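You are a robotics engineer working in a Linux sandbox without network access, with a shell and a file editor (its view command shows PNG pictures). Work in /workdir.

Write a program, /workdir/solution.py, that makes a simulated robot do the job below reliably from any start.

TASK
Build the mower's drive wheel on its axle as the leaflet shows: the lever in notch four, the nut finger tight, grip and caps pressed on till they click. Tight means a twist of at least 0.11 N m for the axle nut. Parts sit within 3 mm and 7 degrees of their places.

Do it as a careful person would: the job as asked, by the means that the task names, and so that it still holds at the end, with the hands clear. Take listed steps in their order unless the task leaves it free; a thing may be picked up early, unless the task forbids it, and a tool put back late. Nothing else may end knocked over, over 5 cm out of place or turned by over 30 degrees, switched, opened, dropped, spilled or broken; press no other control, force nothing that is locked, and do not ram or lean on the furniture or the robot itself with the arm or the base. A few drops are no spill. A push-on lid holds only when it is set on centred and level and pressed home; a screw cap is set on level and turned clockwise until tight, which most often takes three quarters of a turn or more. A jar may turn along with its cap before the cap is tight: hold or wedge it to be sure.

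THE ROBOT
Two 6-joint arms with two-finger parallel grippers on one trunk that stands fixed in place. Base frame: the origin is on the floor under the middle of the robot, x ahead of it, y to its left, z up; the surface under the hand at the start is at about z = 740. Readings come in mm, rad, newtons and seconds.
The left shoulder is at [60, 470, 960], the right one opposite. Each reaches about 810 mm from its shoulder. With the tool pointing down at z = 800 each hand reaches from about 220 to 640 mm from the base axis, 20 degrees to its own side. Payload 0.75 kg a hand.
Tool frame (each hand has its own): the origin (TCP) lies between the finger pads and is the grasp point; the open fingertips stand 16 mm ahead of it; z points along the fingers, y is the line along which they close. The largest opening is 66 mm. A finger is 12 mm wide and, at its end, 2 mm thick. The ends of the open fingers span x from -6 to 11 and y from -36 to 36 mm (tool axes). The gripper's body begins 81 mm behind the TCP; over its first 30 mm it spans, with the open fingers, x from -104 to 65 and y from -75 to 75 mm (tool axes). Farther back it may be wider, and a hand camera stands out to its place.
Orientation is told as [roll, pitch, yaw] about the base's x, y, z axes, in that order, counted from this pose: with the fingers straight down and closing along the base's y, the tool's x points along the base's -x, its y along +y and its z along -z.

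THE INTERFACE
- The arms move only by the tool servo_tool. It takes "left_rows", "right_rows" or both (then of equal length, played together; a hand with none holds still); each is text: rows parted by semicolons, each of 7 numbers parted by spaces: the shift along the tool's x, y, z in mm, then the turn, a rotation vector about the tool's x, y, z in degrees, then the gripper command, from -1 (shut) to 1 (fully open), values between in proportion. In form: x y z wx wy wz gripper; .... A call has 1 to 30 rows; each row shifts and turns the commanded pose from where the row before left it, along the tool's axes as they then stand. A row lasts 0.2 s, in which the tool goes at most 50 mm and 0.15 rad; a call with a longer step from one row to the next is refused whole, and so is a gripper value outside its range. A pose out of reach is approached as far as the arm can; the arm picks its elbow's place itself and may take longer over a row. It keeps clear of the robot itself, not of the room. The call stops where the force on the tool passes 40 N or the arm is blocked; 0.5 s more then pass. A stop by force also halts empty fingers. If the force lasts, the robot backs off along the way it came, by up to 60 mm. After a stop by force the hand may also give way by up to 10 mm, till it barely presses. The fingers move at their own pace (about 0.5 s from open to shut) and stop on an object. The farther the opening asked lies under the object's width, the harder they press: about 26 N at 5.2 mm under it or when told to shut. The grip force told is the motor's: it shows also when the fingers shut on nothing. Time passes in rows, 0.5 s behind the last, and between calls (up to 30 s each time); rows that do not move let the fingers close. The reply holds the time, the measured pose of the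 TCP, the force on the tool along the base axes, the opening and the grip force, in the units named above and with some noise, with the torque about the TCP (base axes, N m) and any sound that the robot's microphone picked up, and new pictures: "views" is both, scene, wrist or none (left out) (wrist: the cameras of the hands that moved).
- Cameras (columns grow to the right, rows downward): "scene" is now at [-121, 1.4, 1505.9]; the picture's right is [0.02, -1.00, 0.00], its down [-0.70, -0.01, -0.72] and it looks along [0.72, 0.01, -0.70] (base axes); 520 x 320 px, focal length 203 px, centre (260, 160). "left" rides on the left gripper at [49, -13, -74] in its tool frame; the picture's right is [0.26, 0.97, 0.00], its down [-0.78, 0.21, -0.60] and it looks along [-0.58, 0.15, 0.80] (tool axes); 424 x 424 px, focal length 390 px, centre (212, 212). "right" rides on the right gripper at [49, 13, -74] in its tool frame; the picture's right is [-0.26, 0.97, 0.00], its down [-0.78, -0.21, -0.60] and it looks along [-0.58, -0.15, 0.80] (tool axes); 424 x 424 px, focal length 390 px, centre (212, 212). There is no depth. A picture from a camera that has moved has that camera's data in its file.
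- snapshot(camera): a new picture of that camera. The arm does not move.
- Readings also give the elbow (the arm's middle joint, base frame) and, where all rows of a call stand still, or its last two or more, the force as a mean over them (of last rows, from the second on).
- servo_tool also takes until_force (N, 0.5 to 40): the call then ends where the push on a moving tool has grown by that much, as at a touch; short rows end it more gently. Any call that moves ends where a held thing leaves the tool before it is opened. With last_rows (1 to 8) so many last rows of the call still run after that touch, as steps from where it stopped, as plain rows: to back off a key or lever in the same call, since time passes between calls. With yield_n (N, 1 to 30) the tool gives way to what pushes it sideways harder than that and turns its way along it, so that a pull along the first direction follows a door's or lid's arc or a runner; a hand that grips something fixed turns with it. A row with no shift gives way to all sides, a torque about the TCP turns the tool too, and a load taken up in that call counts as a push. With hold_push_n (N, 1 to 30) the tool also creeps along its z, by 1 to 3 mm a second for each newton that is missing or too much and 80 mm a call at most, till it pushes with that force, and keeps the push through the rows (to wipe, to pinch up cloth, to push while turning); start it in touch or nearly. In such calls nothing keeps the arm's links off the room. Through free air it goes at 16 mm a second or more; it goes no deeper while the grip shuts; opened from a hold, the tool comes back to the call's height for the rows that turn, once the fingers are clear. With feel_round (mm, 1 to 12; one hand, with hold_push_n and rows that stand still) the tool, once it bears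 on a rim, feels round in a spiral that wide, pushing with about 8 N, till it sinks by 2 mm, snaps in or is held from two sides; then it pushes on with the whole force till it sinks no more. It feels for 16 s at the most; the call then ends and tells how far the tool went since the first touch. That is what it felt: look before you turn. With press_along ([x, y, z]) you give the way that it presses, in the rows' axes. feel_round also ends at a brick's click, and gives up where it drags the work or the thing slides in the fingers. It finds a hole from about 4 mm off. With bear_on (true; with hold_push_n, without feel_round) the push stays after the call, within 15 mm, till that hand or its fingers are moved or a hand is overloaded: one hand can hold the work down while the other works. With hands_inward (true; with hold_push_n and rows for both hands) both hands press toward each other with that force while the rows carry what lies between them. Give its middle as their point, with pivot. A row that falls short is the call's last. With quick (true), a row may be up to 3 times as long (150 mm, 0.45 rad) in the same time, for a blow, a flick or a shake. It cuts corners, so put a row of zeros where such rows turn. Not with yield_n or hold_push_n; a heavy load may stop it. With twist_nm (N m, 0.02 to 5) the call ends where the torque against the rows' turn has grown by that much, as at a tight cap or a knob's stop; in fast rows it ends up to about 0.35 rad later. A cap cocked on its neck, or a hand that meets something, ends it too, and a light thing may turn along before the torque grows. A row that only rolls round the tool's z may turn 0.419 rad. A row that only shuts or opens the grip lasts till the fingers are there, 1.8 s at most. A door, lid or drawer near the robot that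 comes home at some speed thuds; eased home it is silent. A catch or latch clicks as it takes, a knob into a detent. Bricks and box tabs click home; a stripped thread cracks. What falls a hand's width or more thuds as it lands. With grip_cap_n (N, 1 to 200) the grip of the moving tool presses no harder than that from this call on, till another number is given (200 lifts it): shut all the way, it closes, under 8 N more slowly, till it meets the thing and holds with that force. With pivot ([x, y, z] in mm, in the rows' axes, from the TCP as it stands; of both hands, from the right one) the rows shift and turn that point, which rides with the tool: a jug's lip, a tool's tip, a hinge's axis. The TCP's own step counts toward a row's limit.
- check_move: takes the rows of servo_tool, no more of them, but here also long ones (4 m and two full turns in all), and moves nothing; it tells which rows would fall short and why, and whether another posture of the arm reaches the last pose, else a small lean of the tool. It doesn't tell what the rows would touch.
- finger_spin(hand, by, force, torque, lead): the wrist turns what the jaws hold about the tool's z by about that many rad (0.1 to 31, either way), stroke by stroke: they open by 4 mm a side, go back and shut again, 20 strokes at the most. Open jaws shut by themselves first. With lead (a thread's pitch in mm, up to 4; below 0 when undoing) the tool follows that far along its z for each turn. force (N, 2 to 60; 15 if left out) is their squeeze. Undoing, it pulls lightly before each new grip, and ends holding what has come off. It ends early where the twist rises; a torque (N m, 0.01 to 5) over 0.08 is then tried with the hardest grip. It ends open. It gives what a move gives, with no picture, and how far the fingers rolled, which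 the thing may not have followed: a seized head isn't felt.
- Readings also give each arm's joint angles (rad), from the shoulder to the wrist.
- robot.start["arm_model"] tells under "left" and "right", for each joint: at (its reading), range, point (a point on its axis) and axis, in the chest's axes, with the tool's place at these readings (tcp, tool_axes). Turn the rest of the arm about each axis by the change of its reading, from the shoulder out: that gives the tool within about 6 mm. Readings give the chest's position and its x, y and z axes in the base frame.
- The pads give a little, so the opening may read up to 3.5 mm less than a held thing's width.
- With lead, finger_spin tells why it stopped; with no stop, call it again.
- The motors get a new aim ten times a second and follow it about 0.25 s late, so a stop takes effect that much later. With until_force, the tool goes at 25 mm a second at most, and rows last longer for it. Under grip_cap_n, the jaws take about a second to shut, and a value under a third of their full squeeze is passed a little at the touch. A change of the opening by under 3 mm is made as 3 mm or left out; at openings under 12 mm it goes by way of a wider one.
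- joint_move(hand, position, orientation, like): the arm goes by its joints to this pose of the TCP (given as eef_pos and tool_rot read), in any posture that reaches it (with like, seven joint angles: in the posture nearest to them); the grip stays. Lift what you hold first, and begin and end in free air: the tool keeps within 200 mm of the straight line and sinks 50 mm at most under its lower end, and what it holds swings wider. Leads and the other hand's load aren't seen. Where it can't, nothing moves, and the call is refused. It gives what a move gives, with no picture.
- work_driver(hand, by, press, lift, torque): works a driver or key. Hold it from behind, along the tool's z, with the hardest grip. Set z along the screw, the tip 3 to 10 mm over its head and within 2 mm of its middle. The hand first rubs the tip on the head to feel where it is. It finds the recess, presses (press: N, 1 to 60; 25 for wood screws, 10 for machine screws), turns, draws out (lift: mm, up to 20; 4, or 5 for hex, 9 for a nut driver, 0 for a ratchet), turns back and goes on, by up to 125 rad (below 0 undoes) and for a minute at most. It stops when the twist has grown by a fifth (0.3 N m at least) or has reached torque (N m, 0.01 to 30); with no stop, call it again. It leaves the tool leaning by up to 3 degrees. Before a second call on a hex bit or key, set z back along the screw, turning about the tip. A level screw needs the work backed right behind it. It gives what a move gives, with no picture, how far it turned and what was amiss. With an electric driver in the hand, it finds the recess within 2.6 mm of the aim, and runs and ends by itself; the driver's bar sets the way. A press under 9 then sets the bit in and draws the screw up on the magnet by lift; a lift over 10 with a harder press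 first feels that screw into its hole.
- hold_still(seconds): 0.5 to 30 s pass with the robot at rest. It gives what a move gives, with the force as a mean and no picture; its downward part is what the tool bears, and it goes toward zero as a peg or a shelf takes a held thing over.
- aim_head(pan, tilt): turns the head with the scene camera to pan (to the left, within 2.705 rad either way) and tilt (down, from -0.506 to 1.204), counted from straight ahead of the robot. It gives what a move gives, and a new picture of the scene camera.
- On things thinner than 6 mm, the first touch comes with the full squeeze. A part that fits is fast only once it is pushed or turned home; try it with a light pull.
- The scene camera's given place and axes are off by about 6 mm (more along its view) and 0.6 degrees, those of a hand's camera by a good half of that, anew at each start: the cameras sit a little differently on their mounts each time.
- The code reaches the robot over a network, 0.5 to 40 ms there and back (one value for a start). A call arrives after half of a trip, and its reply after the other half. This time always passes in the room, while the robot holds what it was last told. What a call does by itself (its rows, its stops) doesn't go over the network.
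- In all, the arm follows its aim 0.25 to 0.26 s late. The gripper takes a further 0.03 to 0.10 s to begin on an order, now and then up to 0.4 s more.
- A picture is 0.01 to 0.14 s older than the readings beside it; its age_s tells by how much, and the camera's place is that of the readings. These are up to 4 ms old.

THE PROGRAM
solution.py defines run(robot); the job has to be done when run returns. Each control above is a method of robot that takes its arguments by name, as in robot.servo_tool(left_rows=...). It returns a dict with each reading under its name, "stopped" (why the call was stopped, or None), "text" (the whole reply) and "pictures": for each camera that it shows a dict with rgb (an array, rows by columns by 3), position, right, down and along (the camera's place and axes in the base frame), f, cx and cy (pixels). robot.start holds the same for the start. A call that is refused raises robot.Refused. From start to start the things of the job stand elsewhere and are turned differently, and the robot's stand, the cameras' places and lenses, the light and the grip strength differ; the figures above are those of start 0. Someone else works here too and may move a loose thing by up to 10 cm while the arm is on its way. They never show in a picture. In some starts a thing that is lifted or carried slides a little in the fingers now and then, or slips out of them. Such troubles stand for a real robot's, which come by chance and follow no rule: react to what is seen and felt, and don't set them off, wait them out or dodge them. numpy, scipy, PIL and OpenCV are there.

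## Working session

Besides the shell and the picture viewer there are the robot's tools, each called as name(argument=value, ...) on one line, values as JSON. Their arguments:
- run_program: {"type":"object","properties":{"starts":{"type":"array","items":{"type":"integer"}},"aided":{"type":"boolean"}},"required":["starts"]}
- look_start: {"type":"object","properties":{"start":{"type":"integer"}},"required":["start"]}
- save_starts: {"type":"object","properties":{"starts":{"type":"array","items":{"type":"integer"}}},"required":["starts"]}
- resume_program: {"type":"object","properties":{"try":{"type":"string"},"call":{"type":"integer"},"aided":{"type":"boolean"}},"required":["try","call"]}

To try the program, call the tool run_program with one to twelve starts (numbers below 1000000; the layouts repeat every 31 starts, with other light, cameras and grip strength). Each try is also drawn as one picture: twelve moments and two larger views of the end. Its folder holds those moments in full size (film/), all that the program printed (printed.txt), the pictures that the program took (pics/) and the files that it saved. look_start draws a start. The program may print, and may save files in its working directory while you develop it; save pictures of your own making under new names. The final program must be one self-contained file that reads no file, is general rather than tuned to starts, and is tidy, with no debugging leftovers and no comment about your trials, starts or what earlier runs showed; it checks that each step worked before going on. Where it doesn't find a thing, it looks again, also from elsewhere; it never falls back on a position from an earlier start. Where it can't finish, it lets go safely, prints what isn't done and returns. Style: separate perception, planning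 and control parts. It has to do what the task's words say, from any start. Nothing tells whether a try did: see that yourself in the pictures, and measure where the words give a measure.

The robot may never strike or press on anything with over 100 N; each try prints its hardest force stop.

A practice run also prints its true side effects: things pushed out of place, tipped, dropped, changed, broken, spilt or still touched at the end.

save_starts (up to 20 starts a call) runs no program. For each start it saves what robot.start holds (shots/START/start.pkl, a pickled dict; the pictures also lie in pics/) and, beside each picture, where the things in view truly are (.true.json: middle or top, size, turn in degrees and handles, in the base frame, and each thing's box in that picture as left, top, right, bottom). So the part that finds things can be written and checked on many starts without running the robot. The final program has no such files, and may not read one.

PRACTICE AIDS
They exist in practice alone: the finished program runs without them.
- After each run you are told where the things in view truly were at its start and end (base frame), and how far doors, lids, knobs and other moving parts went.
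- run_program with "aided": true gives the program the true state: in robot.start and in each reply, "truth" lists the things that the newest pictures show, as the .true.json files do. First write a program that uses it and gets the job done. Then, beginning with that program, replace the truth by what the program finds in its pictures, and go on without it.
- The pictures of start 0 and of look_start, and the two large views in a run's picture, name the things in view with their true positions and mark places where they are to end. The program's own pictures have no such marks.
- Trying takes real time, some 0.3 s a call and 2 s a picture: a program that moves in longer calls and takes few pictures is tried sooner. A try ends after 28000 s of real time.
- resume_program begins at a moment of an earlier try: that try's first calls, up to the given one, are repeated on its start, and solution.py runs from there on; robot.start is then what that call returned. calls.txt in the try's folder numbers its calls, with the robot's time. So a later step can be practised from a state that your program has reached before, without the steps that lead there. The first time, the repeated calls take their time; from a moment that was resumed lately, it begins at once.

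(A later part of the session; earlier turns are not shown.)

```bash
cd /workdir; cat src/45_grasp.py src/60_scout.py; cat runs/011_start0/notes.txt; ls runs/011_start0 runs/011_start0/show
```

```text
def lookouts(gauge, obstacles):
    """Postures from which to search the table, with their cameras' poses."""
    bearing, out, turn, lean = grid(np.radians(np.arange(-80, 81, 10)), np.arange(200, 561, 60),
                                    np.radians([-60, -30, 0, 30, 60]), np.radians([-30, -15, 0]))
    places = gauge.linkage.shoulder * (1, 1, 0) + np.c_[out * np.cos(bearing), out * np.sin(bearing), 0 * out + TABLE + 215]
    poses = pose(places, tool_axes(bearing + turn, lean))
    q = gauge.linkage.joints(poses)
    good = in_reach(q) & (abs(places[:, 1]) < 620)
    good[good] = clearance(poses[good], *hand_points(OPENING), obstacles) > 20
    return q[good], poses[good] @ gauge.mount


class SearchPlan:
    """Chooses one view after another, each the one that shows most of what is still unseen.

    When all has been seen, a new round begins from other postures.
    """

    def __init__(self, gauges, cells, worth, obstacles):
        self.cells, self.worth, self.round = cells, worth, 0
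        self.unseen = np.ones(len(cells), bool)
        self.options = [(side, q, camera) for side, gauge in zip(HANDS, gauges)
                        for q, camera in zip(*lookouts(gauge, obstacles))]
        self.sides = np.array([side for side, _, _ in self.options])
        self.postures = np.array([q for _, q, _ in self.options])
        sights = {side: gauge.open_hand() for side, gauge in zip(HANDS, gauges)}
        self.shows = np.array([in_good_sight(camera, sights[side], cells) for side, _, camera in self.options])

    def left(self):  #D
        return self.round, int(self.unseen.sum())  #D

    def gain(self, view):
        return (in_good_sight(view.camera, view, self.cells) & self.unseen) @ self.worth

    def tick_off(self, view):
        self.unseen &= ~in_good_sight(view.camera, view, self.cells)

    def next_view(self, side, joints):
        gains = self.shows @ (self.worth * self.unseen)
        if gains.max() < 2.5 * self.worth.min():
            self.round += 1
            self.unseen[:] = True
            gains = self.shows @ self.worth
        if self.round > 1:
            return None
        way = np.where(self.sides == side, abs((self.postures - joints) * JOINT_ARMS).max(1), 1500 if side else 0)
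        best = int(np.argmax(gains / (1 + way / 1200 + 0.1 * strain(self.postures))))
        self.shows[(self.sides == self.sides[best]) & (abs(self.postures - self.postures[best]).max(1) < 0.3)] = False
        return self.options[best][:2]


# ====================================================================== planning: grasps and moves

GRASP_TURNS, GRASP_LEANS = np.radians(np.arange(0, 360, 15)), np.radians(np.arange(-180, 180, 7.5))
FINGER_GAP = 6.0
SET_DOWN_COST = 4.0


def fingertip(lean):
    """The point of the fingers' ends that is laid on a part's axis, and how far above their lowest corner it is."""
    sine = np.sin(lean)
    aside, back = 3.0 * np.clip(sine / 0.45, -1, 1), 4.0 * np.clip((abs(sine) - 0.7) / 0.3, 0, 1)
    return np.stack([3.15 + aside, 0 * sine, 16.3 - back], -1), (5.05 - abs(aside)) * abs(sine)


def grasp(kind, turn, lean):
    """The tool's pose in the frame of the part that it holds."""
    tip, above = fingertip(lean)
    height = kind.height / 2 + (kind.low + above - kind.height / 2) * np.clip(2 * np.cos(lean), -1, 1)
    return pose(np.stack([kind.at + 0 * height, 0 * height, height], -1), tool_axes(turn, lean)) @ pose(-tip)


def pose_costs(linkage, tools, opening, obstacles, lift):
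    """What it costs to stand at each tool pose and to rise from it by `lift`; infinite where that can't be done."""
    costs = np.full(tools.shape[:-2], np.inf)
    low, high = linkage.joints(tools), linkage.joints(shifted(tools, lift * UP))
    good = in_reach(low) & in_reach(high) & (abs(low - high).max(-1) < 0.9)
    good &= (abs(tools[..., 2, 1]) < 0.12) & (tools[..., 2, 2] < -0.5)
    if good.any():
        points, room = hand_points(opening)
        tight = clearance(tools[good], points, room, obstacles)
        wide = clearance(tools[good], points[room > 3], room[room > 3], obstacles)
        lean, slant = np.arccos(-tools[good][:, 2, 2]), np.arccos(-tools[good][:, 2, :3] @ unit((-46, 0, 88)))
        costs[good] = np.where(tight > 0, np.maximum(strain(low[good]), strain(high[good])) * 0.5 + 2 * lean ** 2
                               + 0.4 * slant ** 2 + np.maximum(0, 1 - wide / 10), np.inf)
    return costs


@dataclass(eq=False)
class Station:
    """A pose of a part, with each arm's cost for each grasp of it there."""
    pose: np.ndarray
    costs: np.ndarray
    rest: Rest = None


def station(linkages, kind, T, obstacles, lift, rest=None):
    turn, lean = np.meshgrid(GRASP_TURNS, GRASP_LEANS, indexing="ij")
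    tools = shifted(T @ grasp(kind, turn, lean), max(0, 0.3 - kind.low) * UP * (T[2, 3] < TABLE + 1))
    costs = np.array([pose_costs(linkage, tools, kind.width + 2 * FINGER_GAP, obstacles, lift) for linkage in linkages])
    if kind.sides:
        costs[:, abs(wrap(GRASP_TURNS, TURN / kind.sides)) > 0.01] = np.inf
    return Station(T, costs, rest)


def link(kind, source, target):
    """The cost of the best single carry between two stations, with its arm and grasp."""
    total = source.costs + (target.costs if kind.keyed else target.costs.min(1, keepdims=True))
    best = np.unravel_index(np.argmin(total), total.shape)
    return total[best], best


@dataclass
class Move:
    """One carry of a part: to its seat, or, with a `rest`, to a place on the table from which it is taken anew."""
    cost: float
    side: str
    frame: np.ndarray         # the part as it is to be built in, in the frame in which it was seen
    grasp: np.ndarray
    target: np.ndarray
    rest: Rest = None


def free_places(bench, part, rest, count):
    """Poses for a part on free table, spread over the stretch where the arms work."""
    obstacles = bench.obstacles(part) + (part.bulk if part.rest.stays else [])
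    outline = footprint(rest.bulk, 14, 12.0)
    known = cKDTree(bench.cells[bench.is_table, :2])
    cells = bench.cells[bench.is_table & (abs(bench.cells[:, 1]) < 420) & (bench.cells[:, 0] < 660)]
    turns = np.arange(8) * TURN / 8 if rest.period == TURN else np.zeros(1)
    poses = (pose(cells[:, None], turn_z(turns)) @ pose((-part.kind.at, 0, 0))).reshape(-1, 4, 4)
    placed = carry(poses, outline)
    room = np.min([bulk.gaps(placed).min(-1) for bulk in obstacles], axis=0)
    on_table = (known.query(placed[..., :2])[0] < bench.CELL).all(-1)
    middles = carry(poses, [(part.kind.at, 0, 0)])[:, 0]
    worth = np.where(on_table & (room > 0), np.minimum(room, 50) - 0.1 * np.linalg.norm(middles - (380, 0, TABLE), axis=1),
                     -np.inf)
    chosen = []
    while count and np.isfinite(worth.max()):
        away = np.linalg.norm(middles - middles[np.argmax(worth)], axis=1)
        chosen += list(poses[(away < 1) & np.isfinite(worth)])
        worth[away < 55] = -np.inf
        count -= 1
    return chosen


def next_move(linkages, bench, part, step):
    """The first carry of the cheapest way to bring a part to its seat; None if there is none."""
    kind, obstacles = part.kind, bench.obstacles()
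    others = bench.obstacles(part) + (part.bulk if part.rest.stays else [])
    frames = [np.eye(4)] + [pose(kind.height * UP, turn_x(math.pi))] * (kind.reversible and abs(part.pose[2, 2]) < 0.5)
    sources = [station(linkages, kind, part.pose @ frame, obstacles, 40) for frame in frames]
    seat = shifted(bench.fixture.pose @ bench.seat(step), step.short * UP)
    own = [bulk.placed(seat) for bulk in kind.bulk]
    goal = station(linkages, kind, seat, others + own, step.entry - step.seat[2, 3] + 16)
    ways = [(*link(kind, source, goal), source, goal) for source in sources]
    if min(way[0] for way in ways) > SET_DOWN_COST + 2:
        stops = []
        for rest in [upright(kind)] + [on_side(kind)] * (part.pose[2, 2] < 0.5):
            for T in free_places(bench, part, rest, 8 if rest.period == TURN else 24):
                own = [bulk.placed(T) for bulk in rest.bulk]
                stops.append(station(linkages, kind, T @ rest.frame, others + own, 40, rest))
        onward = np.array([link(kind, stop, goal)[0] for stop in stops])
        ready = [stops[i] for i in np.argsort(onward)[:10]], np.sort(onward)[:10]
        for stop, cost in zip(stops, onward):
            cost = min(cost, *(link(kind, stop, then)[0] + SET_DOWN_COST + rest for then, rest in zip(*ready)))
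            for source in sources:
                first, how = link(kind, source, stop)
                ways.append((first + SET_DOWN_COST + cost, how, source, stop))
    cost, (arm, turn, lean), source, target = min(ways, key=lambda way: way[0])
    if not np.isfinite(cost):
        return None
    return Move(cost, HANDS[arm], inverse(part.pose) @ source.pose, grasp(kind, GRASP_TURNS[turn], GRASP_LEANS[lean]),
                target.pose, target.rest)


def best_turn(linkage, kind, target, held, obstacles, lift):
    """The target pose of a held part, turned about its own axis to suit the arm; None if no turn does."""
    turns = np.zeros(1) if kind.keyed else np.radians(np.arange(0, 360, 5))
    targets = target @ pose(R=turn_z(turns))
    own = [bulk.placed(target) for bulk in kind.bulk] if target[2, 2] > 0.9 else []
    costs = pose_costs(linkage, shifted(targets @ inverse(held), 2 * UP), kind.width + FINGER_GAP, obstacles + own, lift)
    return targets[np.argmin(costs)] if np.isfinite(costs.min()) else None


def held_points(kind, held):
    """Points on a held part in the tool's frame."""
    under = footprint(kind.bulk, 0, 10.0)
    return carry(held, np.vstack([under, under[::3] + min(kind.height, kind.bulk[0].top) * UP]))


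# ====================================================================== control: looking round

class Scout:
    """Moves the cameras to find the fixture and the parts, and keeps the arms off each other."""

    def __init__(self, rig):
        self.rig, self.bench, self.busy = rig, None, None
        self.surveyed = False

    def obstacles(self, without=None):
        """Till the table has been searched, any spot of it may hold something as high as the axle."""
        unknown = [] if self.surveyed else [Block(oblong(0, 900, -900, 900), TABLE + AXLE_TOP)]
        return unknown + (self.bench.obstacles(without) if self.bench else [])

    def travel(self, arm, goal, load=np.zeros((0, 3)), picture=False):
        points, room = hand_points(max(arm.opening, arm.width))
        way = route(arm.linkage, arm.joints, goal, np.vstack([points, load]), np.r_[room, np.full(len(load), 3.0)],
                    self.obstacles(), step=30 if len(load) else 40)
        if not arm.follow(way, picture=picture):
            raise Trouble(f"the {arm.side} arm was stopped on its way: {self.rig.reading['stopped']}")

    def park(self, arm):
        self.travel(arm, arm.linkage.joints(pose(arm.linkage.shoulder + (200, 0, 10), tool_axes(0))))
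        self.busy = None

    def use(self, side):
        """The arm of that side, with the other one out of its way."""
        if self.busy not in (None, side):
            self.park(self.rig.arms[self.busy])
        self.busy = side
        return self.rig.arms.get(side)

    def look_from(self, side, q):
        arm = self.use(side)
        if arm.opening < OPENING and clearance(arm.tool[None], *hand_points(OPENING), self.obstacles())[0] < 3:
            self.travel(arm, q)
        arm.opening = OPENING
        self.travel(arm, q, picture=True)
        return arm.view()

    def find_fixture(self):
        for arm in self.rig.arms.values():
            self.park(arm)
        for pan, tilt in ((0, 0.85), (0.3, 0.7), (-0.3, 0.7), (0, 1.05)):
            found = spot_fixture(View(self.rig.call("aim_head", pan=pan, tilt=tilt)["pictures"]["scene"]))
            if found is not None:
                self.bench = Bench([arm.gauge for arm in self.rig.arms.values()], found)
                return
        raise Trouble("the fixture with the axle is nowhere to be seen")

    def calibrate(self, side):
        """Learns an arm's errors from pictures of the fixture, taken in postures that differ widely."""
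        gauge, bench, views = self.rig.arms[side].gauge, self.bench, []
        q, slant, distance = viewpoints(gauge, carry(bench.fixture.pose, (15, 0, 30)), (240, 280, 320), self.obstacles())
        first = q[np.argmin(slant + 0.2 * strain(q) + 0.3 * abs(q[:, 5]) - distance / 100)]
        for count in (8, 5):
            for posture in spread_out(q[slant < max(0.95, slant.min() + 0.3)], first, count):
                view = self.look_from(side, posture)
                fit = fit_fixture(view, bench.fixture.pose, 90 if not views else 45 if len(views) < 4 else 16)
                note("  fixture", side, round(fit.support, 2), offset(fit.pose, bench.fixture.pose)[:3])  #D
                if fit.support > 0.55:
                    bench.survey.add(view, bench.fixture, fit, 200)
                    bench.survey.solve()
                    views.append(view)
            if len(views) >= 7:
                return views
            first = q[np.argmin(slant + 0.5 * abs(abs(q[:, 5]) - 0.8))]
        raise Trouble(f"the {side} hand's camera does not make out the fixture")

    def hunt(self, views=(), near=None, in_hand=None):
        """Searches the table for the parts that are not located; `near` is where to begin."""
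        bench = self.bench
        wanted = bench.missing(in_hand)
        rests = [rest for rest in LAID_OUT if rest.kind in wanted] if near is None else ways_to_lie(wanted)
        taken = bench.obstacles()
        worth = np.ones(len(bench.cells)) if near is None else 1 / (1 + (np.linalg.norm(bench.cells - near, axis=1) / 70) ** 4)
        plan = SearchPlan([arm.gauge for arm in self.rig.arms.values()], bench.cells, worth, self.obstacles())
        finds, views, chosen = [], list(views), []
        for _ in range(45):
            if views:
                view = views.pop()
                view.place()
                if plan.gain(view) < 0.02 * worth.sum():
                    continue
            else:
                choice = plan.next_view(self.busy, self.rig.arms[self.busy or "left"].joints)
                if choice is None:
                    break
                view = self.look_from(*choice)
            plan.tick_off(view)
            bench.note_table(view)
            finds += search(view, rests)
            chosen = best_finds(finds, wanted, taken)
            note("  hunt", len(chosen), "of", len(wanted), "left", plan.left())  #D
            if len(chosen) == len(wanted) and min(find.score for find in chosen) > (SURE if plan.round == 0 else DOUBTFUL):
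                break
        for find in chosen:
            part = bench.admit(find, finds)
            note("  found", part.kind.name, round(find.score, 2), part.middle, round(math.degrees(heading(part.mark.pose))))  #D
        bench.survey.solve(3)
        self.surveyed = True
   4   fixture left 0.84 [-14.9 -19.7   4.6]
   5   fixture left 0.87 [-2.  -0.4  0. ]
   6   fixture left 0.83 [ 2.2  1.6 -0.2]
   7   fixture left 0.83 [-0.1  0.5  0. ]
   8   fixture left 0.84 [0.1 0.1 0.2]
   9   fixture left 0.86 [ 0.2  0.  -0.3]
  10   fixture left 0.81 [0.2 0.2 0.2]
  11   fixture left 0.8 [-0.2 -0.3 -0.1]
  13   fixture right 0.78 [13.3 -7.6 -4.4]
  14   fixture right 0.76 [ 3.3  2.9 -0.1]
  15   fixture right 0.82 [-0.9  1.  -0.4]
  16   fixture right 0.79 [-0.9 -0.1 -0.4]
  17   fixture right 0.81 [-0.6  1.3  0.2]
  18   fixture right 0.78 [0.1 0.2 0.7]
  20   fixture right 0.79 [ 0.6 -0.5 -0.3]
  21   fixture right 0.78 [ 0.1 -0.2 -0.1]
  21   hunt 2 of 14 left (0, 1211)
  21   hunt 4 of 14 left (0, 1167)
  21   hunt 4 of 14 left (0, 1109)
  21   hunt 4 of 14 left (0, 1071)
  21   hunt 4 of 14 left (0, 1031)
  22   hunt 7 of 14 left (0, 859)
  24   hunt 8 of 14 left (0, 667)
  25   hunt 12 of 14 left (0, 508)
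  26   hunt 12 of 14 left (0, 424)
  28   hunt 12 of 14 left (0, 300)
  29   hunt 13 of 14 left (0, 214)
  31   hunt 13 of 14 left (0, 146)
  32   hunt 13 of 14 left (0, 114)
  34   hunt 13 of 14 left (0, 73)
  35   hunt 13 of 14 left (0, 46)
  36   hunt 14 of 14 left (0, 22)
  37   hunt 14 of 14 left (0, 14)
  39   hunt 14 of 14 left (0, 5)
  40   hunt 14 of 14 left (1, 1092)
  40   found height lever 0.88 [ 538.2 -360.5  747.6] -75
  40   found drive wheel 0.87 [496.2 238.8 781. ] 0
  40   found dust shield 0.84 [ 548.  -147.4  742. ] -151
  40   found ball bearing 0.9 [272.7 216.3 748.5] 0
  40   found axle nut 0.87 [291.  381.3 750. ] 13
  40   found pinion gear 0.86 [ 295.5 -413.5  754. ] 16
  40   found spacer sleeve 0.85 [336.6 325.8 760. ] 0
  40   found steel washer 0.82 [243.2 357.3 756.3] 0
  40   found hub cap 0.82 [ 323.1 -153.5  775. ] 0
  40   found bronze washer 0.79 [ 253.4 -297.8  757. ] 0
  40   found lever grip 0.78 [ 437.  -217.2  753. ] 83
  40   found bronze bushing 0.78 [ 298.9 -337.2  756. ] 0
  40   found pinion cap 0.76 [ 301.9 -247.3  748. ] 0
  40   found ball bearing 0.6 [223.7  69.7 748.5] 0
  40 height lever right cost 0.2 lean -0.0 via None
  44     pick 25 [-1.2  5.2 26.4]
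  45     pick 4 [0.6 4.6 6.2]
  46     line up [ 0.8 -2.1  1.1]
  47     line up [1.2 0.9 1.2]
  48     line up [ 1.3 -0.4  1.1]
  49     line up [-1.  -0.4  0.4]
  50   shut height lever 17.1 off [ 0.1  1.  -0.6 -0.2 -0.3  0.3]
  52   held 0.74 333 17.1 [ 0.9 -0.3 -0.7  0.1 -0.5  0.1]
  53   held 0.76 330 17.1 [-0.1 -0.1  0.1  0.1 -0.1 -0. ]
  53   fixture 0.82 311 [ 0.1  0.2  0.3 -0.  -0.  -0. ]
  55     line up [-1.6  0.7  0. ]
  56     line up [-0.4  1.7  0. ]
  57     line up [-0.5  0.6  0. ]
  58     line up [-0.1  0.7  0. ]
  59     line up [-0.1  0.6  0. ]
  61   poke [0. 0.] [-0.1  1.5 -6.3  0.2  0.3 -0.6]
  62   down [ 4.8  6.6 15.5  1.1 -1.7  0.5]
  63   push 6 [ 4.4  7.1 15.   1.3 -1.5  0.5] [1.6, 1.9, 10.1] 0
  64   push 14 [ 3.7  7.4 14.6  1.6 -1.3  0.1] [1.6, 2.4, 16.1] 0
  65   push 22 [ 2.9  7.3 12.8  1.7 -1.  -0.2] [5.1, 5.5, 17.4] 0
  66   push 30 [-0.1  2.8 -0.6  0.8 -0.2 -0.8] [9.5, 11.4, 24.5] 0
  70   built height lever 0.56 241 [ 0.9 -0.3 42.5  0.1  0.2 -1.7]
  70 PRINT Traceback (most recent call last):
  File "solution.py", line 1974, in run
    try: _run(Spy(robot))
         ~~~~^^^^^^^^^^^^
  File "solution.py", line 1943, in run
    build(scout, step)
    ~~~~~^^^^^^^^^^^^^
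  File "solution.py", line 1919, in build
    plans = [(part, next_move(linkages, bench, part, step)) for part in parts]
                    ~~~~~~~~~^^^^^^^^^^^^^^^^^^^^^^^^^^^^^
  File "solution.py", line 1438, in next_move
    frames = [np.eye(4)] + [pose(kind.height * UP, turn_x(math.pi))] * (kind.reversible and abs(part.pose[2, 2]) < 0.5)
                           ~~~~~~~~~~~~~~~~~~~~~~~~~~~~~~~~~~~~~~~~~~^~~~~~~~~~~~~~~~~~~~~~~~~~~~~~~~~~~~~~~~~~~~~~~~~~
TypeError: can't multiply sequence by non-int of type 'numpy.bool'

runs/011_start0:
calls.txt
film
film.png
log.pkl
notes.txt
pics
printed.txt
show
solution.py

runs/011_start0/show:
0052_001.jpg
0053_002.jpg
0070_003.jpg
```

```bash
cd /workdir; cat src/10_solids.py src/12_bulk.py src/20_fit.py
```

```text
# ====================================================================== shapes

NEAR = 0.35


def line_samples(a, b, spacing):
    count = max(1, int(norm(b - a) / spacing + 0.3))
    share = (np.arange(count)[:, None] + 0.5) / count
    return a + (b - a) * share, np.tile(unit(b - a), (count, 1))


def circle_samples(centre, radius, spacing):
    count = int(np.clip(2 * math.pi * radius / spacing, 10, 120))
    angles = np.arange(count) * 2 * math.pi / count
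    c, s = np.cos(angles), np.sin(angles)
    return centre + radius * np.c_[c, s, 0 * c], np.c_[-s, c, 0 * c]


class Turned:
    """A solid of revolution about an upright axis, from its (radius, height) profile.

    The profile's corners listed in `faint` give no edges.
    """

    def __init__(self, profile, at=(0, 0), faint=()):
        self.profile = np.array(profile, float)
        self.at = np.array([at[0], at[1], 0.0])
        self.faint = faint

    def edges(self, eye, spacing):
        found = [circle_samples(self.at + z * UP, r, spacing)
                 for i, (r, z) in enumerate(self.profile) if r > 0 and i not in self.faint]
        eye = eye - self.at
        away, bearing = math.hypot(eye[0], eye[1]), math.atan2(eye[1], eye[0])
        for (r0, z0), (r1, z1) in zip(self.profile, self.profile[1:]):
            if z1 - z0 < 1.5:
                continue
            cosine = (r0 + (r1 - r0) / (z1 - z0) * (eye[2] - z0)) / max(away, 1e-6)
            if abs(cosine) < 1:
                for side in (-1, 1):
                    angle = bearing + side * math.acos(cosine)
                    out = np.array([math.cos(angle), math.sin(angle), 0.0])
                    found.append(line_samples(self.at + out * r0 + z0 * UP,
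                                              self.at + out * r1 + z1 * UP, spacing))
        return found

    def hit(self, origin, ray):
        """How far each ray goes till it meets the solid."""
        o, d = (origin - self.at)[:, None, :], ray[:, None, :]
        (r0, z0), (r1, z1) = self.profile[:-1].T, self.profile[1:].T
        dr, dz = r1 - r0, np.where(abs(z1 - z0) < 1e-3, 1e-3, z1 - z0)
        base, rate = r0 + dr / dz * (o[..., 2] - z0), dr / dz * d[..., 2]
        a = d[..., 0] ** 2 + d[..., 1] ** 2 - rate ** 2
        b = o[..., 0] * d[..., 0] + o[..., 1] * d[..., 1] - base * rate
        c = o[..., 0] ** 2 + o[..., 1] ** 2 - base ** 2
        a, square = np.where(abs(a) < 1e-12, 1e-12, a), b * b - a * c
        nearest = np.full(len(ray), np.inf)
        for sign in (-1, 1):
            t = (-b + sign * np.sqrt(np.maximum(square, 0))) / a
            share = (o[..., 2] + t * d[..., 2] - z0) / dz
            real = (square > 0) & (t > NEAR) & (share >= 0) & (share <= 1)
            nearest = np.minimum(nearest, np.where(real, t, np.inf).min(1))
        return nearest


class Slab:
    """A flat piece between two heights, from its outline and its round holes (x, y, radius)."""

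    GRAIN = 0.2

    def __init__(self, outline, low, high, holes=(), underside=True):
        self.outline, self.low, self.high = np.array(outline, float), low, high
        self.holes = holes
        self.levels = (low, high) if underside else (high,)
        self.corner = self.outline.min(0) - 1
        size = np.ceil((self.outline.max(0) + 1 - self.corner) / self.GRAIN).astype(int)
        self.mask = np.zeros(size[::-1], np.uint8)
        cv2.fillPoly(self.mask, [np.round((self.outline - self.corner) / self.GRAIN).astype(np.int32)], 1)
        for x, y, r in holes:
            centre = np.round(((x, y) - self.corner) / self.GRAIN).astype(int)
            cv2.circle(self.mask, tuple(centre.tolist()), round(r / self.GRAIN), 0, -1)
        self.mask = cv2.erode(self.mask, np.ones((3, 3), np.uint8))

    def edges(self, eye, spacing):
        ring = np.vstack([self.outline, self.outline[:1]])
        way = np.r_[0, np.cumsum(np.linalg.norm(np.diff(ring, axis=0), axis=1))]
        count = max(12, int(way[-1] / spacing))
        at = (np.arange(count) + 0.5) * way[-1] / count
        side = np.searchsorted(way, at) - 1
        along = unit(np.diff(ring, axis=0))[side]
        points = ring[side] + along * (at - way[side])[:, None]
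        found = []
        for z in self.levels:
            found.append((np.c_[points, np.full(count, z)], np.c_[along, np.zeros(count)]))
            found += [circle_samples(np.array([x, y, z]), r, spacing) for x, y, r in self.holes]
        if len(self.outline) <= 8:
            found += [line_samples(np.r_[p, self.low], np.r_[p, self.high], spacing) for p in self.outline]
        return found

    def hit(self, origin, ray):
        rise = np.where(abs(ray[:, 2]) < 1e-3, 1e-3, ray[:, 2])
        levels = np.linspace(self.low + 0.02, self.high - 0.02, 3 + int(self.high - self.low))
        t = (levels - origin[:, 2:]) / rise[:, None]
        cell = np.round((origin[:, None, :2] + t[..., None] * ray[:, None, :2] - self.corner) / self.GRAIN)
        cell = np.clip(cell, 0, np.array(self.mask.shape[::-1]) - 1).astype(int)
        solid = (self.mask[cell[..., 1], cell[..., 0]] > 0) & (t > NEAR)
        return np.where(solid, t, np.inf).min(1)


class Wedge:
    """The convex hull of some corners; `lines` are the pairs of corners that show as edges."""

    def __init__(self, corners, lines=()):
        self.corners, self.lines = np.array(corners, float), lines
        self.faces = ConvexHull(self.corners).equations

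    def edges(self, eye, spacing):
        return [line_samples(self.corners[a], self.corners[b], spacing) for a, b in self.lines]

    def hit(self, origin, ray):
        outside = origin @ self.faces[:, :3].T + self.faces[:, 3] + 0.05
        rate = ray @ self.faces[:, :3].T
        t = -outside / np.where(abs(rate) < 1e-9, 1e-9, rate)
        enter = np.maximum(np.where(rate < 0, t, -np.inf).max(1), NEAR)
        leave = np.where(rate >= 0, t, np.inf).min(1)
        return np.where(enter < leave, enter, np.inf)


class Shape:
    """Solids that move together; `frame` is their pose in the shape's own frame."""

    def __init__(self, *solids, frame=np.eye(4)):
        self.solids, self.frame = solids, frame

    def hit(self, T, origin, ray):
        T = T @ self.frame
        origin = carry(inverse(T), np.broadcast_to(origin, ray.shape))
        ray = ray @ T[:3, :3]
        return np.min([solid.hit(origin, ray) for solid in self.solids], axis=0)

    def edges(self, T, eye, spacing):
        """Points on the shape's edges as seen from the eye, and their tangents, in its own frame."""
        eye = carry(inverse(T @ self.frame), eye)
        found = [edge for solid in self.solids for edge in solid.edges(eye, spacing)]
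        points, tangents = (np.vstack(column) for column in zip(*found))
        return carry(self.frame, points), tangents @ self.frame[:3, :3].T


class Round:
    """The room that an upright disc or ring takes, from the table up to `top`."""

    def __init__(self, radius, top, at=(0, 0), inner=-math.inf):
        self.radius, self.top, self.at, self.inner = radius, top, np.array(at, float), inner

    def placed(self, T):
        at = carry(T, [*self.at, self.top])
        return Round(self.radius, at[2], at[:2], self.inner)

    def gaps(self, points):
        out = np.hypot(points[..., 0] - self.at[0], points[..., 1] - self.at[1])
        return np.maximum(np.maximum(out - self.radius, self.inner - out), points[..., 2] - self.top)


class Block:
    """The room that a convex outline takes, from the table up to `top`."""

    def __init__(self, corners, top):
        self.corners, self.top = np.array(corners, float), top
        self.at = self.corners.mean(0)
        self.radius = float(np.linalg.norm(self.corners - self.at, axis=1).max())
        self.sides = ConvexHull(self.corners).equations

    def placed(self, T):
        corners = carry(T, np.c_[self.corners, np.full(len(self.corners), self.top)])
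        return Block(corners[:, :2], corners[:, 2].max())

    def gaps(self, points):
        out = (points[..., :2] @ self.sides[:, :2].T + self.sides[:, 2]).max(-1)
        return np.maximum(out, points[..., 2] - self.top)


def oblong(x0, x1, y0, y1):
    return [(x0, y0), (x1, y0), (x1, y1), (x0, y1)]


def footprint(bulks, margin, spacing):
    """Points of the plane z = 0 that cover some bulks, widened by a margin."""
    points = []
    for bulk in bulks:
        if isinstance(bulk, Round):
            for radius in np.arange(bulk.radius + margin, 0, -spacing):
                points.append(arc(radius, 0, 360, 2 + math.ceil(TURN * radius / spacing), bulk.at)[1:])
        else:
            low, high = bulk.corners.min(0) - margin, bulk.corners.max(0) + margin
            points.append(np.transpose(grid(*(np.linspace(a, b, 1 + math.ceil((b - a) / spacing))
                                              for a, b in zip(low, high)))))
    return np.pad(np.vstack(points), ((0, 0), (0, 1)))

# ====================================================================== perception: pictures and edge fits

def sample(image, pixels):
    """The image at any array of pixel places, interpolated."""
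    flat = (pixels.reshape(-1, 2) - 0.5).astype(np.float32)
    rows = -(-len(flat) // 1024)
    grid = np.resize(flat, (rows, 1024, 2))
    values = cv2.remap(image, grid, None, cv2.INTER_LINEAR, borderMode=cv2.BORDER_REPLICATE)
    return values.reshape(rows * 1024, -1)[:len(flat)].reshape(pixels.shape[:-1] + image.shape[2:])


def edge_maps(tone):
    """How well each pixel passes for an edge, for eight directions of its normal."""
    gx, gy = (cv2.Sobel(tone, cv2.CV_32F, dx, 1 - dx, scale=0.19) for dx in (1, 0))
    xx, xy, yy = (cv2.transform(product, np.ones((1, 3))) for product in (gx * gx, gx * gy, gy * gy))
    maps = []
    for angle in np.arange(8) * math.pi / 8:
        c, s = math.cos(angle), math.sin(angle)
        across = c * c * xx + 2 * c * s * xy + s * s * yy
        maps.append(cv2.GaussianBlur(across / (4 * (xx + yy) - 3 * across + 0.5 ** 2), (0, 0), 1.0))
    return np.array(maps)


def direction_bins(normals):
    return np.round(np.arctan2(normals[:, 1], normals[:, 0]) * 8 / math.pi).astype(int) % 8


class View:
    """A picture with the pose of its camera, and the bodies (shape, pose) known to stand in the way."""

    def __init__(self, picture, camera=None, screens=()):
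        self.rgb = np.asarray(picture["rgb"])
        self.focal = float(picture["f"])
        self.centre = np.array([picture["cx"], picture["cy"]], float)
        self.size = np.array(self.rgb.shape[1::-1])
        self.camera = camera_pose(picture) if camera is None else camera
        self.screens = list(screens)
        self.tone = cv2.GaussianBlur(np.sqrt(self.rgb.astype(np.float32) + 6), (0, 0), 0.6)

    @cached_property
    def edge_maps(self):
        return edge_maps(self.tone)

    @property
    def eye(self):
        return self.camera[:3, 3]

    def project(self, points):
        local = carry(inverse(self.camera), points)
        return local[..., :2] / np.maximum(local[..., 2:], 1.0) * self.focal + self.centre

    def rays(self, pixels):
        flat = (np.asarray(pixels, float) - self.centre) / self.focal
        return unit(np.concatenate([flat, np.ones_like(flat[..., :1])], -1) @ self.camera[:3, :3].T)

    def on_level(self, pixels, height):
        rays = self.rays(pixels)
        return self.eye + rays * (height - self.eye[2]) / np.minimum(rays[..., 2:], -1e-3)

    def framed(self, pixels, margin=3):
        return ((pixels > margin) & (pixels < self.size - margin)).all(-1)

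    def unhidden(self, points, bodies):
        shown = np.ones(len(points), bool)
        way = self.eye - points
        reach, ray = np.linalg.norm(way, axis=1), unit(way)
        for shape, T in bodies:
            if shown.any():
                shown[shown] = shape.hit(T, points[shown], ray[shown]) > reach[shown] - 15
        return shown

    def sees(self, points, bodies=()):
        """Which points are in the picture and hidden by no known body."""
        shown = self.framed(self.project(points))
        shown[shown] = self.unhidden(points[shown], [*bodies, *self.screens])
        return shown

    def normals(self, points, tangents):
        along = unit(self.project(points + 0.05 * tangents) - self.project(points))
        return np.stack([-along[..., 1], along[..., 0]], -1)

    def contrast(self, pixels, normals, steps):
        """The colour step across each edge sample, at each of `steps` pixels along its normal."""
        line = np.r_[steps[0] - 1, steps[0] - 0.5, steps, steps[-1] + 0.5, steps[-1] + 1]
        places = pixels[:, None] + line[:, None] * normals[:, None]
        aside = np.c_[normals[:, 1], -normals[:, 0]][:, None]
        tone = sum(sample(self.tone, places + k * aside) for k in (-1.2, 0, 1.2)) / 3
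        return np.linalg.norm(tone[:, 3:-1] - tone[:, 1:-3], axis=-1)


def camera_pose(picture):
    axes = np.array([picture["right"], picture["down"], picture["along"]], float).T
    left, _, right = np.linalg.svd(axes)
    return pose(picture["position"], left @ right)


@dataclass
class Fit:
    """A pose found in a picture.

    `support` is the share of `count` edge samples that the picture bears out. `unbiased` is the pose by the
    picture alone, and `weight` tells how firmly the picture holds it.
    """
    pose: np.ndarray
    support: float = 0.0
    count: int = 0
    weight: np.ndarray = field(default_factory=lambda: np.zeros((6, 6)))
    unbiased: np.ndarray = None


def visible_edges(view, shape, T, bodies=(), pitch=3.0):
    spacing = pitch * norm(view.eye - T[:3, 3]) / view.focal
    points, tangents = shape.edges(T, view.eye, spacing)
    shown = view.sees(carry(T, points), [(shape, T), *bodies])
    return points[shown], tangents[shown]


def share_in_sight(view, shape, T, bodies=()):
    """The share of a shape's near side that is in the picture and behind nothing else."""
    points = carry(T, shape.edges(T, view.eye, 4.0)[0])
    points = points[view.unhidden(points, [(shape, T)])]
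    return float(view.sees(points, bodies).mean()) if len(points) else 0.0


def match_edges(view, points, tangents, reach):
    """For each edge sample: its pixel, its normal, how far off the picture's edge lies, and that edge's worth."""
    pixels, normals = view.project(points), view.normals(points, tangents)
    steps = np.arange(-math.ceil(reach) - 1, math.ceil(reach) + 1.1, 0.5)
    contrast = view.contrast(pixels, normals, steps)
    left, middle, right = contrast[:, :-2], contrast[:, 1:-1], contrast[:, 2:]
    worth = middle ** 2 / (middle ** 2 + 0.45 ** 2) * ((middle >= left) & (middle > right))
    best = np.argmax(worth * middle ** 0.3 * np.exp(-0.5 * (steps[1:-1] / (0.6 * reach)) ** 2), axis=1)
    row = np.arange(len(points))
    left, middle, right = left[row, best], middle[row, best], right[row, best]
    gap = steps[1:-1][best] + 0.25 * np.clip((right - left) / np.maximum(2 * middle - left - right, 1e-6), -1, 1)
    return pixels, normals, gap, worth[row, best]


def pixel_rates(view, points, normals, origin):
    """How fast each sample moves along its normal as the shape shifts, and turns about its origin."""
    local = carry(inverse(view.camera), points)
    slope = np.c_[normals, -(normals * local[:, :2]).sum(1) / local[:, 2]] * view.focal / local[:, 2:]
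    slope = slope @ view.camera[:3, :3].T
    return np.c_[slope, np.cross(points - origin, slope)]


def weights(*spread):
    return np.diag(1 / np.array(spread, float) ** 2)


def fit_edges(view, shape, start, prior, expected=None, bodies=(), reaches=(5, 3, 2, 1.5)):
    """Moves a shape from `start` onto the picture's edges; `prior` weighs its offset from `expected`."""
    T, expected = start, start if expected is None else expected
    for reach in reaches:
        own, own_tangents = visible_edges(view, shape, T, bodies)
        if len(own) < 12:
            return Fit(start)
        for _ in range(3):
            points = carry(T, own)
            _, normals, gap, worth = match_edges(view, points, own_tangents @ T[:3, :3].T, reach)
            rates = pixel_rates(view, points, normals, T[:3, 3])
            step = np.zeros(6)
            for _ in range(3):
                trust = worth / (1 + ((gap - rates @ step) / (0.35 * reach)) ** 2) / (0.9 * reach) ** 2
                weight = rates.T @ (rates * trust[:, None])
                step = np.linalg.solve(weight + prior, rates.T @ (trust * gap) - prior @ offset(T, expected))
            T = nudged(T, step)
    support = float(np.mean(worth * np.exp(-0.5 * ((gap - rates @ step) / 0.8) ** 2)))
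    return Fit(T, support, len(own), weight,
               nudged(T, np.linalg.solve(weight + 0.02 * prior, prior @ offset(T, expected))))


def seek(view, shape, T, radius, bodies=(), stride=2):
    """The shape slid across the picture, by up to `radius` pixels, to where its edges match best."""
    own, tangents = visible_edges(view, shape, T, bodies, pitch=4.0)
    if len(own) < 12:
        return T
    thin = slice(None, None, 1 + len(own) // 400)
    points, tangents = carry(T, own[thin]), tangents[thin] @ T[:3, :3].T
    pixels, normals = view.project(points).astype(int), view.normals(points, tangents)
    way = direction_bins(normals)
    span = int(radius // stride) * stride
    maps = np.pad(view.edge_maps, ((0, 0), (span, span), (span, span)), constant_values=0.15)
    score = sum(maps[w, v:v + 2 * span + 1:stride, u:u + 2 * span + 1:stride] for w, (u, v) in zip(way, pixels))
    shifts = np.arange(-span, span + 1, stride)
    score = score * (1 - 0.12 * (shifts[:, None] ** 2 + shifts ** 2) / radius ** 2)
    row, column = np.unravel_index(np.argmax(score), score.shape)
    middle = pixels.mean(0)
    R = swing(view.rays(middle), view.rays(middle + (shifts[column], shifts[row])))
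    return shifted(T, (R - np.eye(3)) @ (points.mean(0) - view.eye))
```

```bash
cd /workdir; cat src/25_calib.py src/30_find.py; tail -32 runs/011_start3/notes.txt | head -22; cat runs/011_start0/printed.txt | tail -20
```

```text
# ====================================================================== perception: calibration

ON_TABLE = weights(30, 30, 0.25, 0.002, 0.002, 0.4)


class Gauge:
    """Turns one arm's readings into true poses, by the errors of its joints and of its camera's mount."""

    SPREAD = np.r_[0.02, 0.015, 0.02, 0.04, 0.04, 0.04, 4, 4, 4, 0.006, 0.006, 0.006]

    def __init__(self, linkage, tool, picture):
        self.linkage, self.picture = linkage, picture
        self.given_mount = inverse(tool) @ camera_pose(picture)
        self.errors = np.zeros(12)

    @property
    def trim(self):
        return self.errors[:6]

    @property
    def mount(self):
        return nudged(self.given_mount, self.errors[6:])

    def tool(self, read):
        return self.linkage.tool(read + self.trim)

    def open_hand(self):
        """A view that tells what the open fingers hide."""
        return HandView(self.picture, self, np.zeros(6), OPENING)

    def rates(self, read, point):
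        """How a point seen by the camera shifts and turns with each error."""
        tool = self.tool(read)
        axes, lever = tool[:3, :3], point - (tool @ self.mount)[:3, 3]
        by_mount = np.block([[axes, np.cross(axes.T, lever).T], [np.zeros((3, 3)), axes]])
        return np.hstack([self.linkage.rates(read + self.trim, point), by_mount])


class HandView(View):
    """A picture of a hand's camera, placed by that arm's gauge."""

    def __init__(self, picture, gauge, read, opening):
        super().__init__(picture)
        self.gauge, self.read, self.opening = gauge, read, opening
        self.place()

    def place(self):
        self.tool = self.gauge.tool(self.read)
        self.camera = self.tool @ self.gauge.mount
        self.screens = [(finger_shape(self.opening), self.tool)]

    @cached_property
    def openness(self):
        """For each pixel, how many pixels it is from the fingers and the picture's border."""
        mask = np.pad(np.ones(self.size[::-1] - 2, np.uint8), 1)
        for finger in self.screens[0][0].solids:
            corners = self.project(carry(self.tool, finger.corners)).astype(np.int32)
            cv2.fillConvexPoly(mask, cv2.convexHull(corners), 0)
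        return cv2.distanceTransform(mask, cv2.DIST_L2, 3)


class Mark:
    """The pose of something that stands still; `prior` weighs its offset from where it was first taken to be."""

    def __init__(self, T, prior=ON_TABLE):
        self.pose = self.expected = T
        self.prior = prior


def softened(view, fit, size):
    """A fit's weight, allowing for what is unknown of the arm's pose and of the shape, which is `size` across."""
    ray = fit.pose[:3, 3] - view.eye
    doubt = np.diag(np.r_[np.full(3, 0.2), np.full(3, 0.001 + 0.4 / size)] ** 2)
    doubt[:3, :3] += np.outer(ray, ray) * (0.2 / size) ** 2
    return fit.weight @ np.linalg.inv(np.eye(6) + doubt @ fit.weight)


class Survey:
    """Finds the errors of both arms and the poses of all marks together, from every sighting so far."""

    def __init__(self, gauges):
        self.gauges, self.sightings = list(gauges), []

    def add(self, view, mark, fit, size):
        self.sightings.append((view.gauge, view.read, mark, inverse(view.camera) @ fit.unbiased,
                               softened(view, fit, size)))

    def forget(self, mark):
        self.sightings = [sighting for sighting in self.sightings if sighting[2] is not mark]

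    def solve(self, rounds=2):
        marks = list(dict.fromkeys(sighting[2] for sighting in self.sightings))
        first = dict(zip(self.gauges, range(0, 24, 12))) | {mark: 24 + 6 * i for i, mark in enumerate(marks)}
        prior = block_diag(*[weights(*Gauge.SPREAD)] * 2, *(mark.prior for mark in marks))
        for _ in range(rounds):
            drift = np.concatenate([gauge.errors for gauge in self.gauges]
                                   + [offset(mark.pose, mark.expected) for mark in marks])
            terms = []
            for gauge, read, mark, seen, weight in self.sightings:
                T = gauge.tool(read) @ gauge.mount @ seen
                columns = np.r_[first[gauge] + np.arange(12), first[mark] + np.arange(6)]
                terms.append((columns, np.hstack([gauge.rates(read, T[:3, 3]), -np.eye(6)]),
                              offset(T, mark.pose), weight))
            step = self.robust_step(terms, prior, drift)
            for gauge in self.gauges:
                gauge.errors = gauge.errors + step[first[gauge]:first[gauge] + 12]
            for mark in marks:
                mark.pose = nudged(mark.pose, step[first[mark]:first[mark] + 6])

    @staticmethod
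    def robust_step(terms, prior, drift):
        trust = np.ones(len(terms))
        for _ in range(4):
            normal, pull = prior.copy(), prior @ drift
            for share, (columns, rates, miss, weight) in zip(trust, terms):
                normal[np.ix_(columns, columns)] += share * rates.T @ weight @ rates
                pull[columns] += share * rates.T @ weight @ miss
            step = -np.linalg.solve(normal, pull)
            left = [(miss + rates @ step[columns], weight) for columns, rates, miss, weight in terms]
            trust = np.array([1 / (1 + miss @ weight @ miss / 12) for miss, weight in left])
        return step


# ====================================================================== perception: finding things

DOUBTFUL, SURE = 0.45, 0.62


def chroma(rgb):
    """Red and blue against green, which shadows leave nearly unchanged."""
    logs = np.log(rgb.astype(np.float32) + 4)
    return logs[..., (0, 2)] - logs[..., 1:2]


def spot_fixture(view):
    """The fixture's rough pose in a picture of the scene camera, by its red plate; None if it doesn't show."""
    cell, half = 4.0, 36
    x, y = np.meshgrid(np.arange(120, 850, cell), np.arange(-600, 600, cell))
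    red = sample(chroma(view.rgb), view.project(np.stack([x, y, np.full_like(x, TABLE + PLATE_TOP)], -1)))[..., 0]
    red = np.clip((red - np.median(red) - 0.1) / 0.25, 0, 1).astype(np.float32)
    foot, best = np.array(FOOT), (0.5, None)
    for angle in np.radians(np.arange(0, 360, 4)):
        plate, below = np.zeros((2, 2 * half + 1, 2 * half + 1), np.uint8)
        for mask, outline in ((plate, PLATE), (below, foot)):
            cv2.fillPoly(mask, [np.round(outline @ turn_z(angle)[:2, :2].T / cell + half).astype(np.int32)], 1)
        around = cv2.dilate(plate | below, np.ones((7, 7), np.uint8)) - (plate | below)
        score = cv2.filter2D(red, -1, plate / plate.sum() - around / around.sum())
        at = np.unravel_index(np.argmax(score), score.shape)
        if score[at] > best[0]:
            best = score[at], pose([x[at], y[at], TABLE], turn_z(angle))
    return best[1]


def fit_fixture(view, T, reach):
    """The fixture's pose in a hand's picture, where it shows up to `reach` pixels from T."""
    fits = []
    for angle in (0, -0.07, 0.07) if reach > 30 else (0,):
        start = seek(view, FIXTURE, nudged(T, np.r_[0, 0, 0, 0, 0, angle]), reach)
        fits.append(fit_edges(view, FIXTURE, start, weights(10, 10, 10, 0.05, 0.05, 0.05), reaches=(9, 6, 4, 3, 2, 1.5)))
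    return max(fits, key=lambda fit: fit.support)


class Overhead:
    """A hand's picture laid flat as if seen from straight above, in cells of 1 mm, to search it for outlines."""

    SPAN, BORDER, UNSEEN = 460, 150, 0.1

    def __init__(self, view):
        self.view, self.levels = view, {}
        self.corner = view.on_level(view.centre, TABLE)[:2] - self.SPAN / 2

    def maps(self, level):
        level = 4 * round(level / 4)
        if level not in self.levels:
            x, y = np.meshgrid(*(start + np.arange(self.SPAN) for start in self.corner))
            pixels = self.view.project(np.stack([x, y, np.full_like(x, TABLE + level)], -1))
            maps = edge_maps(sample(self.view.tone, pixels))
            maps[:, sample(self.view.openness, pixels) < 5] = self.UNSEEN
            self.levels[level] = np.pad(maps, ((0, 0), (self.BORDER,) * 2, (self.BORDER,) * 2),
                                        constant_values=self.UNSEEN)
        return self.levels[level]

    def places(self, rest, count=2, least=0.22):
        """The poses at which the picture matches the part's outline best."""
        maps, scores, outlines = self.maps(rest.level), [], outlines_of(rest)
        for _, cells, ways in outlines:
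            scores.append(sum(maps[way, y:y + self.SPAN:2, x:x + self.SPAN:2]
                              for (x, y), way in zip(cells + self.BORDER, ways)) / len(ways))
        score, turn = np.max(scores, axis=0), np.argmax(scores, axis=0)
        found = []
        while len(found) < count and score.max() > least:
            y, x = np.unravel_index(np.argmax(score), score.shape)
            found.append(pose([*(self.corner + (2 * x, 2 * y)), TABLE], turn_z(outlines[turn[y, x]][0])))
            cv2.circle(score, (int(x), int(y)), int(rest.kind.radius), 0, -1)
        return found


@cache
def outlines_of(rest):
    """For each of a part's distinct turns: the cells of its outline from above, and their normals' directions."""
    eye = np.array([0.1, 0, 5000])
    points, tangents = rest.shape.edges(np.eye(4), eye, 1.0)
    shown = np.isinf(rest.shape.hit(np.eye(4), points, unit(eye - points)))
    shown &= (abs(points[:, 2] - rest.level) < 4.5) & (abs(tangents[:, 2]) < 0.9)
    thin = np.flatnonzero(shown)[::1 + shown.sum() // 90]
    points, normals = points[thin], np.cross(tangents[thin], UP)
    arc_step = 9.0 if rest.kind.radius > 50 else 3.0
    count = max(1, math.ceil(rest.period * np.linalg.norm(points[:, :2], axis=1).max() / arc_step))
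    return [(angle, np.round(points @ turn_z(angle).T)[:, :2].astype(int), direction_bins(normals @ turn_z(angle).T))
            for angle in np.arange(count) * rest.period / count]


def table_tint(view):
    tints = chroma(view.rgb[::4, ::4])[view.openness[::4, ::4] > 3]
    green = tints[(tints[:, 0] < -0.06) & (tints[:, 1] < 0.05)]
    return np.median(green, axis=0) if len(green) > 300 else np.array([-0.35, -0.18])


def shows_table(view, points):
    """Which points show the table's green, and which of them are in the open at all."""
    pixels = view.project(points)
    tint = chroma(sample(view.rgb, pixels)) - table_tint(view)
    in_open = sample(view.openness, pixels) > 4
    return in_open & (abs(tint) < (0.16, 0.2)).all(-1), in_open


def off_colour(view, kind, T):
    """How far the colour of the pixels that a part would cover is from the part's."""
    pixels = view.project(carry(T, kind.shape.edges(T, view.eye, 3.0)[0]))
    pixels = np.transpose(grid(*np.linspace(pixels.min(0), pixels.max(0), 24).T))
    pixels = pixels[np.isfinite(kind.shape.hit(T, view.eye, view.rays(pixels))) & (sample(view.openness, pixels) > 2)]
    if len(pixels) < 10:
        return 1.0
    tint = chroma(sample(view.rgb, pixels).mean(0)) - table_tint(view)
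    least, most = np.reshape(kind.tint, (2, 2)).T
    return norm(tint - np.clip(tint, least, most))


def green_around(view, rest, T):
    """The share of a part's near surroundings that shows the table."""
    points = carry(T, footprint(rest.bulk, 9, 8.0))
    points = points[np.min([bulk.placed(T).gaps(points) for bulk in rest.bulk], axis=0) > 5]
    green, in_open = shows_table(view, points[view.unhidden(points, [(rest.shape, T)])])
    return green.sum() / max(1, in_open.sum())


@dataclass(eq=False)
class Find:
    """A part as one picture shows it."""
    rest: Rest
    view: HandView
    fit: Fit
    score: float = 0.0

    @property
    def bulk(self):
        return [bulk.placed(self.fit.pose) for bulk in self.rest.bulk]


def examine(view, rest, T, reach=5, bodies=()):
    """How well a picture bears out a part lying within `reach` pixels of T."""
    start = seek(view, rest.shape, T, reach, bodies, stride=1)
    start = shifted(T, view.on_level(view.project(start[:3, 3]), T[2, 3]) - T[:3, 3])
    fit = fit_edges(view, rest.shape, start, weights(3, 3, 1, 0.01, 0.01, 0.15), bodies=bodies,
                    reaches=(5, 3, 2, 1.5) if rest.kind.radius > 50 else (2.5, 1.5))
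    if fit.support < DOUBTFUL:
        return Find(rest, view, fit)
    return Find(rest, view, fit, fit.support - off_colour(view, rest.kind, fit.pose @ rest.frame)
                - 0.5 * max(0, 0.7 - share_in_sight(view, rest.shape, fit.pose, bodies))
                - 0.5 * max(0, 0.5 - green_around(view, rest, fit.pose)))


def search(view, rests):
    overhead = Overhead(view)
    finds = [examine(view, rest, T) for rest in rests for T in overhead.places(rest)]
    return [find for find in finds if find.score > DOUBTFUL]


def best_finds(finds, wanted, taken):
    """The best finds of the wanted kinds that keep off each other and off the room already taken."""
    chosen, wanted, taken = [], list(wanted), list(taken)
    for find in sorted(finds, key=lambda find: -find.score - 0.15 * (find.rest.kind.radius > 50)):
        middle = carry(find.fit.pose, (find.rest.kind.at, 0, 0))
        if find.rest.kind in wanted and all(bulk.gaps(middle) > 4 for bulk in taken):
            chosen.append(find)
            wanted.remove(find.rest.kind)
            taken += find.bulk
    return chosen
  32     pick 4 [0.9 0.4 3.7]
  33     line up [-0.9 -0.1 -0.9]
  34   shut height lever 17.2 off [-1.  -0.9  0.7  0.2 -0.2 -0. ]
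  36   held 0.9 270 17.2 [-0.   0.2  0.3 -0.2 -0.6 -0.1]
  38   held 0.61 279 17.2 [ 0.4 -0.  -0.1  0.1  0.1 -0. ]
  38   fixture 0.82 269 [-0.3  0.2  0.3 -0.1 -0.   0.1]
  40     line up [-1.  -0.6  0. ]
  41     line up [0.5 0.5 0. ]
  42     line up [0.9 0.6 0. ]
  43     line up [-0.3  0.2  0. ]
  44   poke [0. 0.] [ 0.6  0.  -7.3  0.2 -0.1  0.3]
  45   down [ 4.3  5.6 14.9  0.5 -1.5  1. ]
  46   push 6 [ 3.4  5.6 14.1  0.4 -1.4  0.3] [-1.1, 0.5, 4.4] 0
  47   push 14 [ 3.1  5.5 13.6  0.4 -1.3  0.1] [2.7, 2.3, 14.2] 0
  48   push 22 [ 1.9  5.7 12.3  0.6 -1.1 -0.2] [6.0, 3.6, 17.6] 0
  49   push 30 [-0.4  3.3  4.3  0.4 -0.4 -1.6] [10.4, 7.9, 17.6] 0
  54   built height lever 0.55 271 [ 0.6 -0.2 53.9 -0.1 -0.7 -2.7]
  54 PRINT Traceback (most recent call last):
  File "solution.py", line 1974, in run
    try: _run(Spy(robot))
         ~~~~^^^^^^^^^^^^
  File "solution.py", line 1943, in run
Traceback (most recent call last):
  File "solution.py", line 1974, in run
    try: _run(Spy(robot))
         ~~~~^^^^^^^^^^^^
  File "solution.py", line 1943, in run
    build(scout, step)
    ~~~~~^^^^^^^^^^^^^
  File "solution.py", line 1919, in build
    plans = [(part, next_move(linkages, bench, part, step)) for part in parts]
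                    ~~~~~~~~~^^^^^^^^^^^^^^^^^^^^^^^^^^^^^
  File "solution.py", line 1438, in next_move
    frames = [np.eye(4)] + [pose(kind.height * UP, turn_x(math.pi))] * (kind.reversible and abs(part.pose[2, 2]) < 0.5)
                           ~~~~~~~~~~~~~~~~~~~~~~~~~~~~~~~~~~~~~~~~~~^~~~~~~~~~~~~~~~~~~~~~~~~~~~~~~~~~~~~~~~~~~~~~~~~~
TypeError: can't multiply sequence by non-int of type 'numpy.bool'
```

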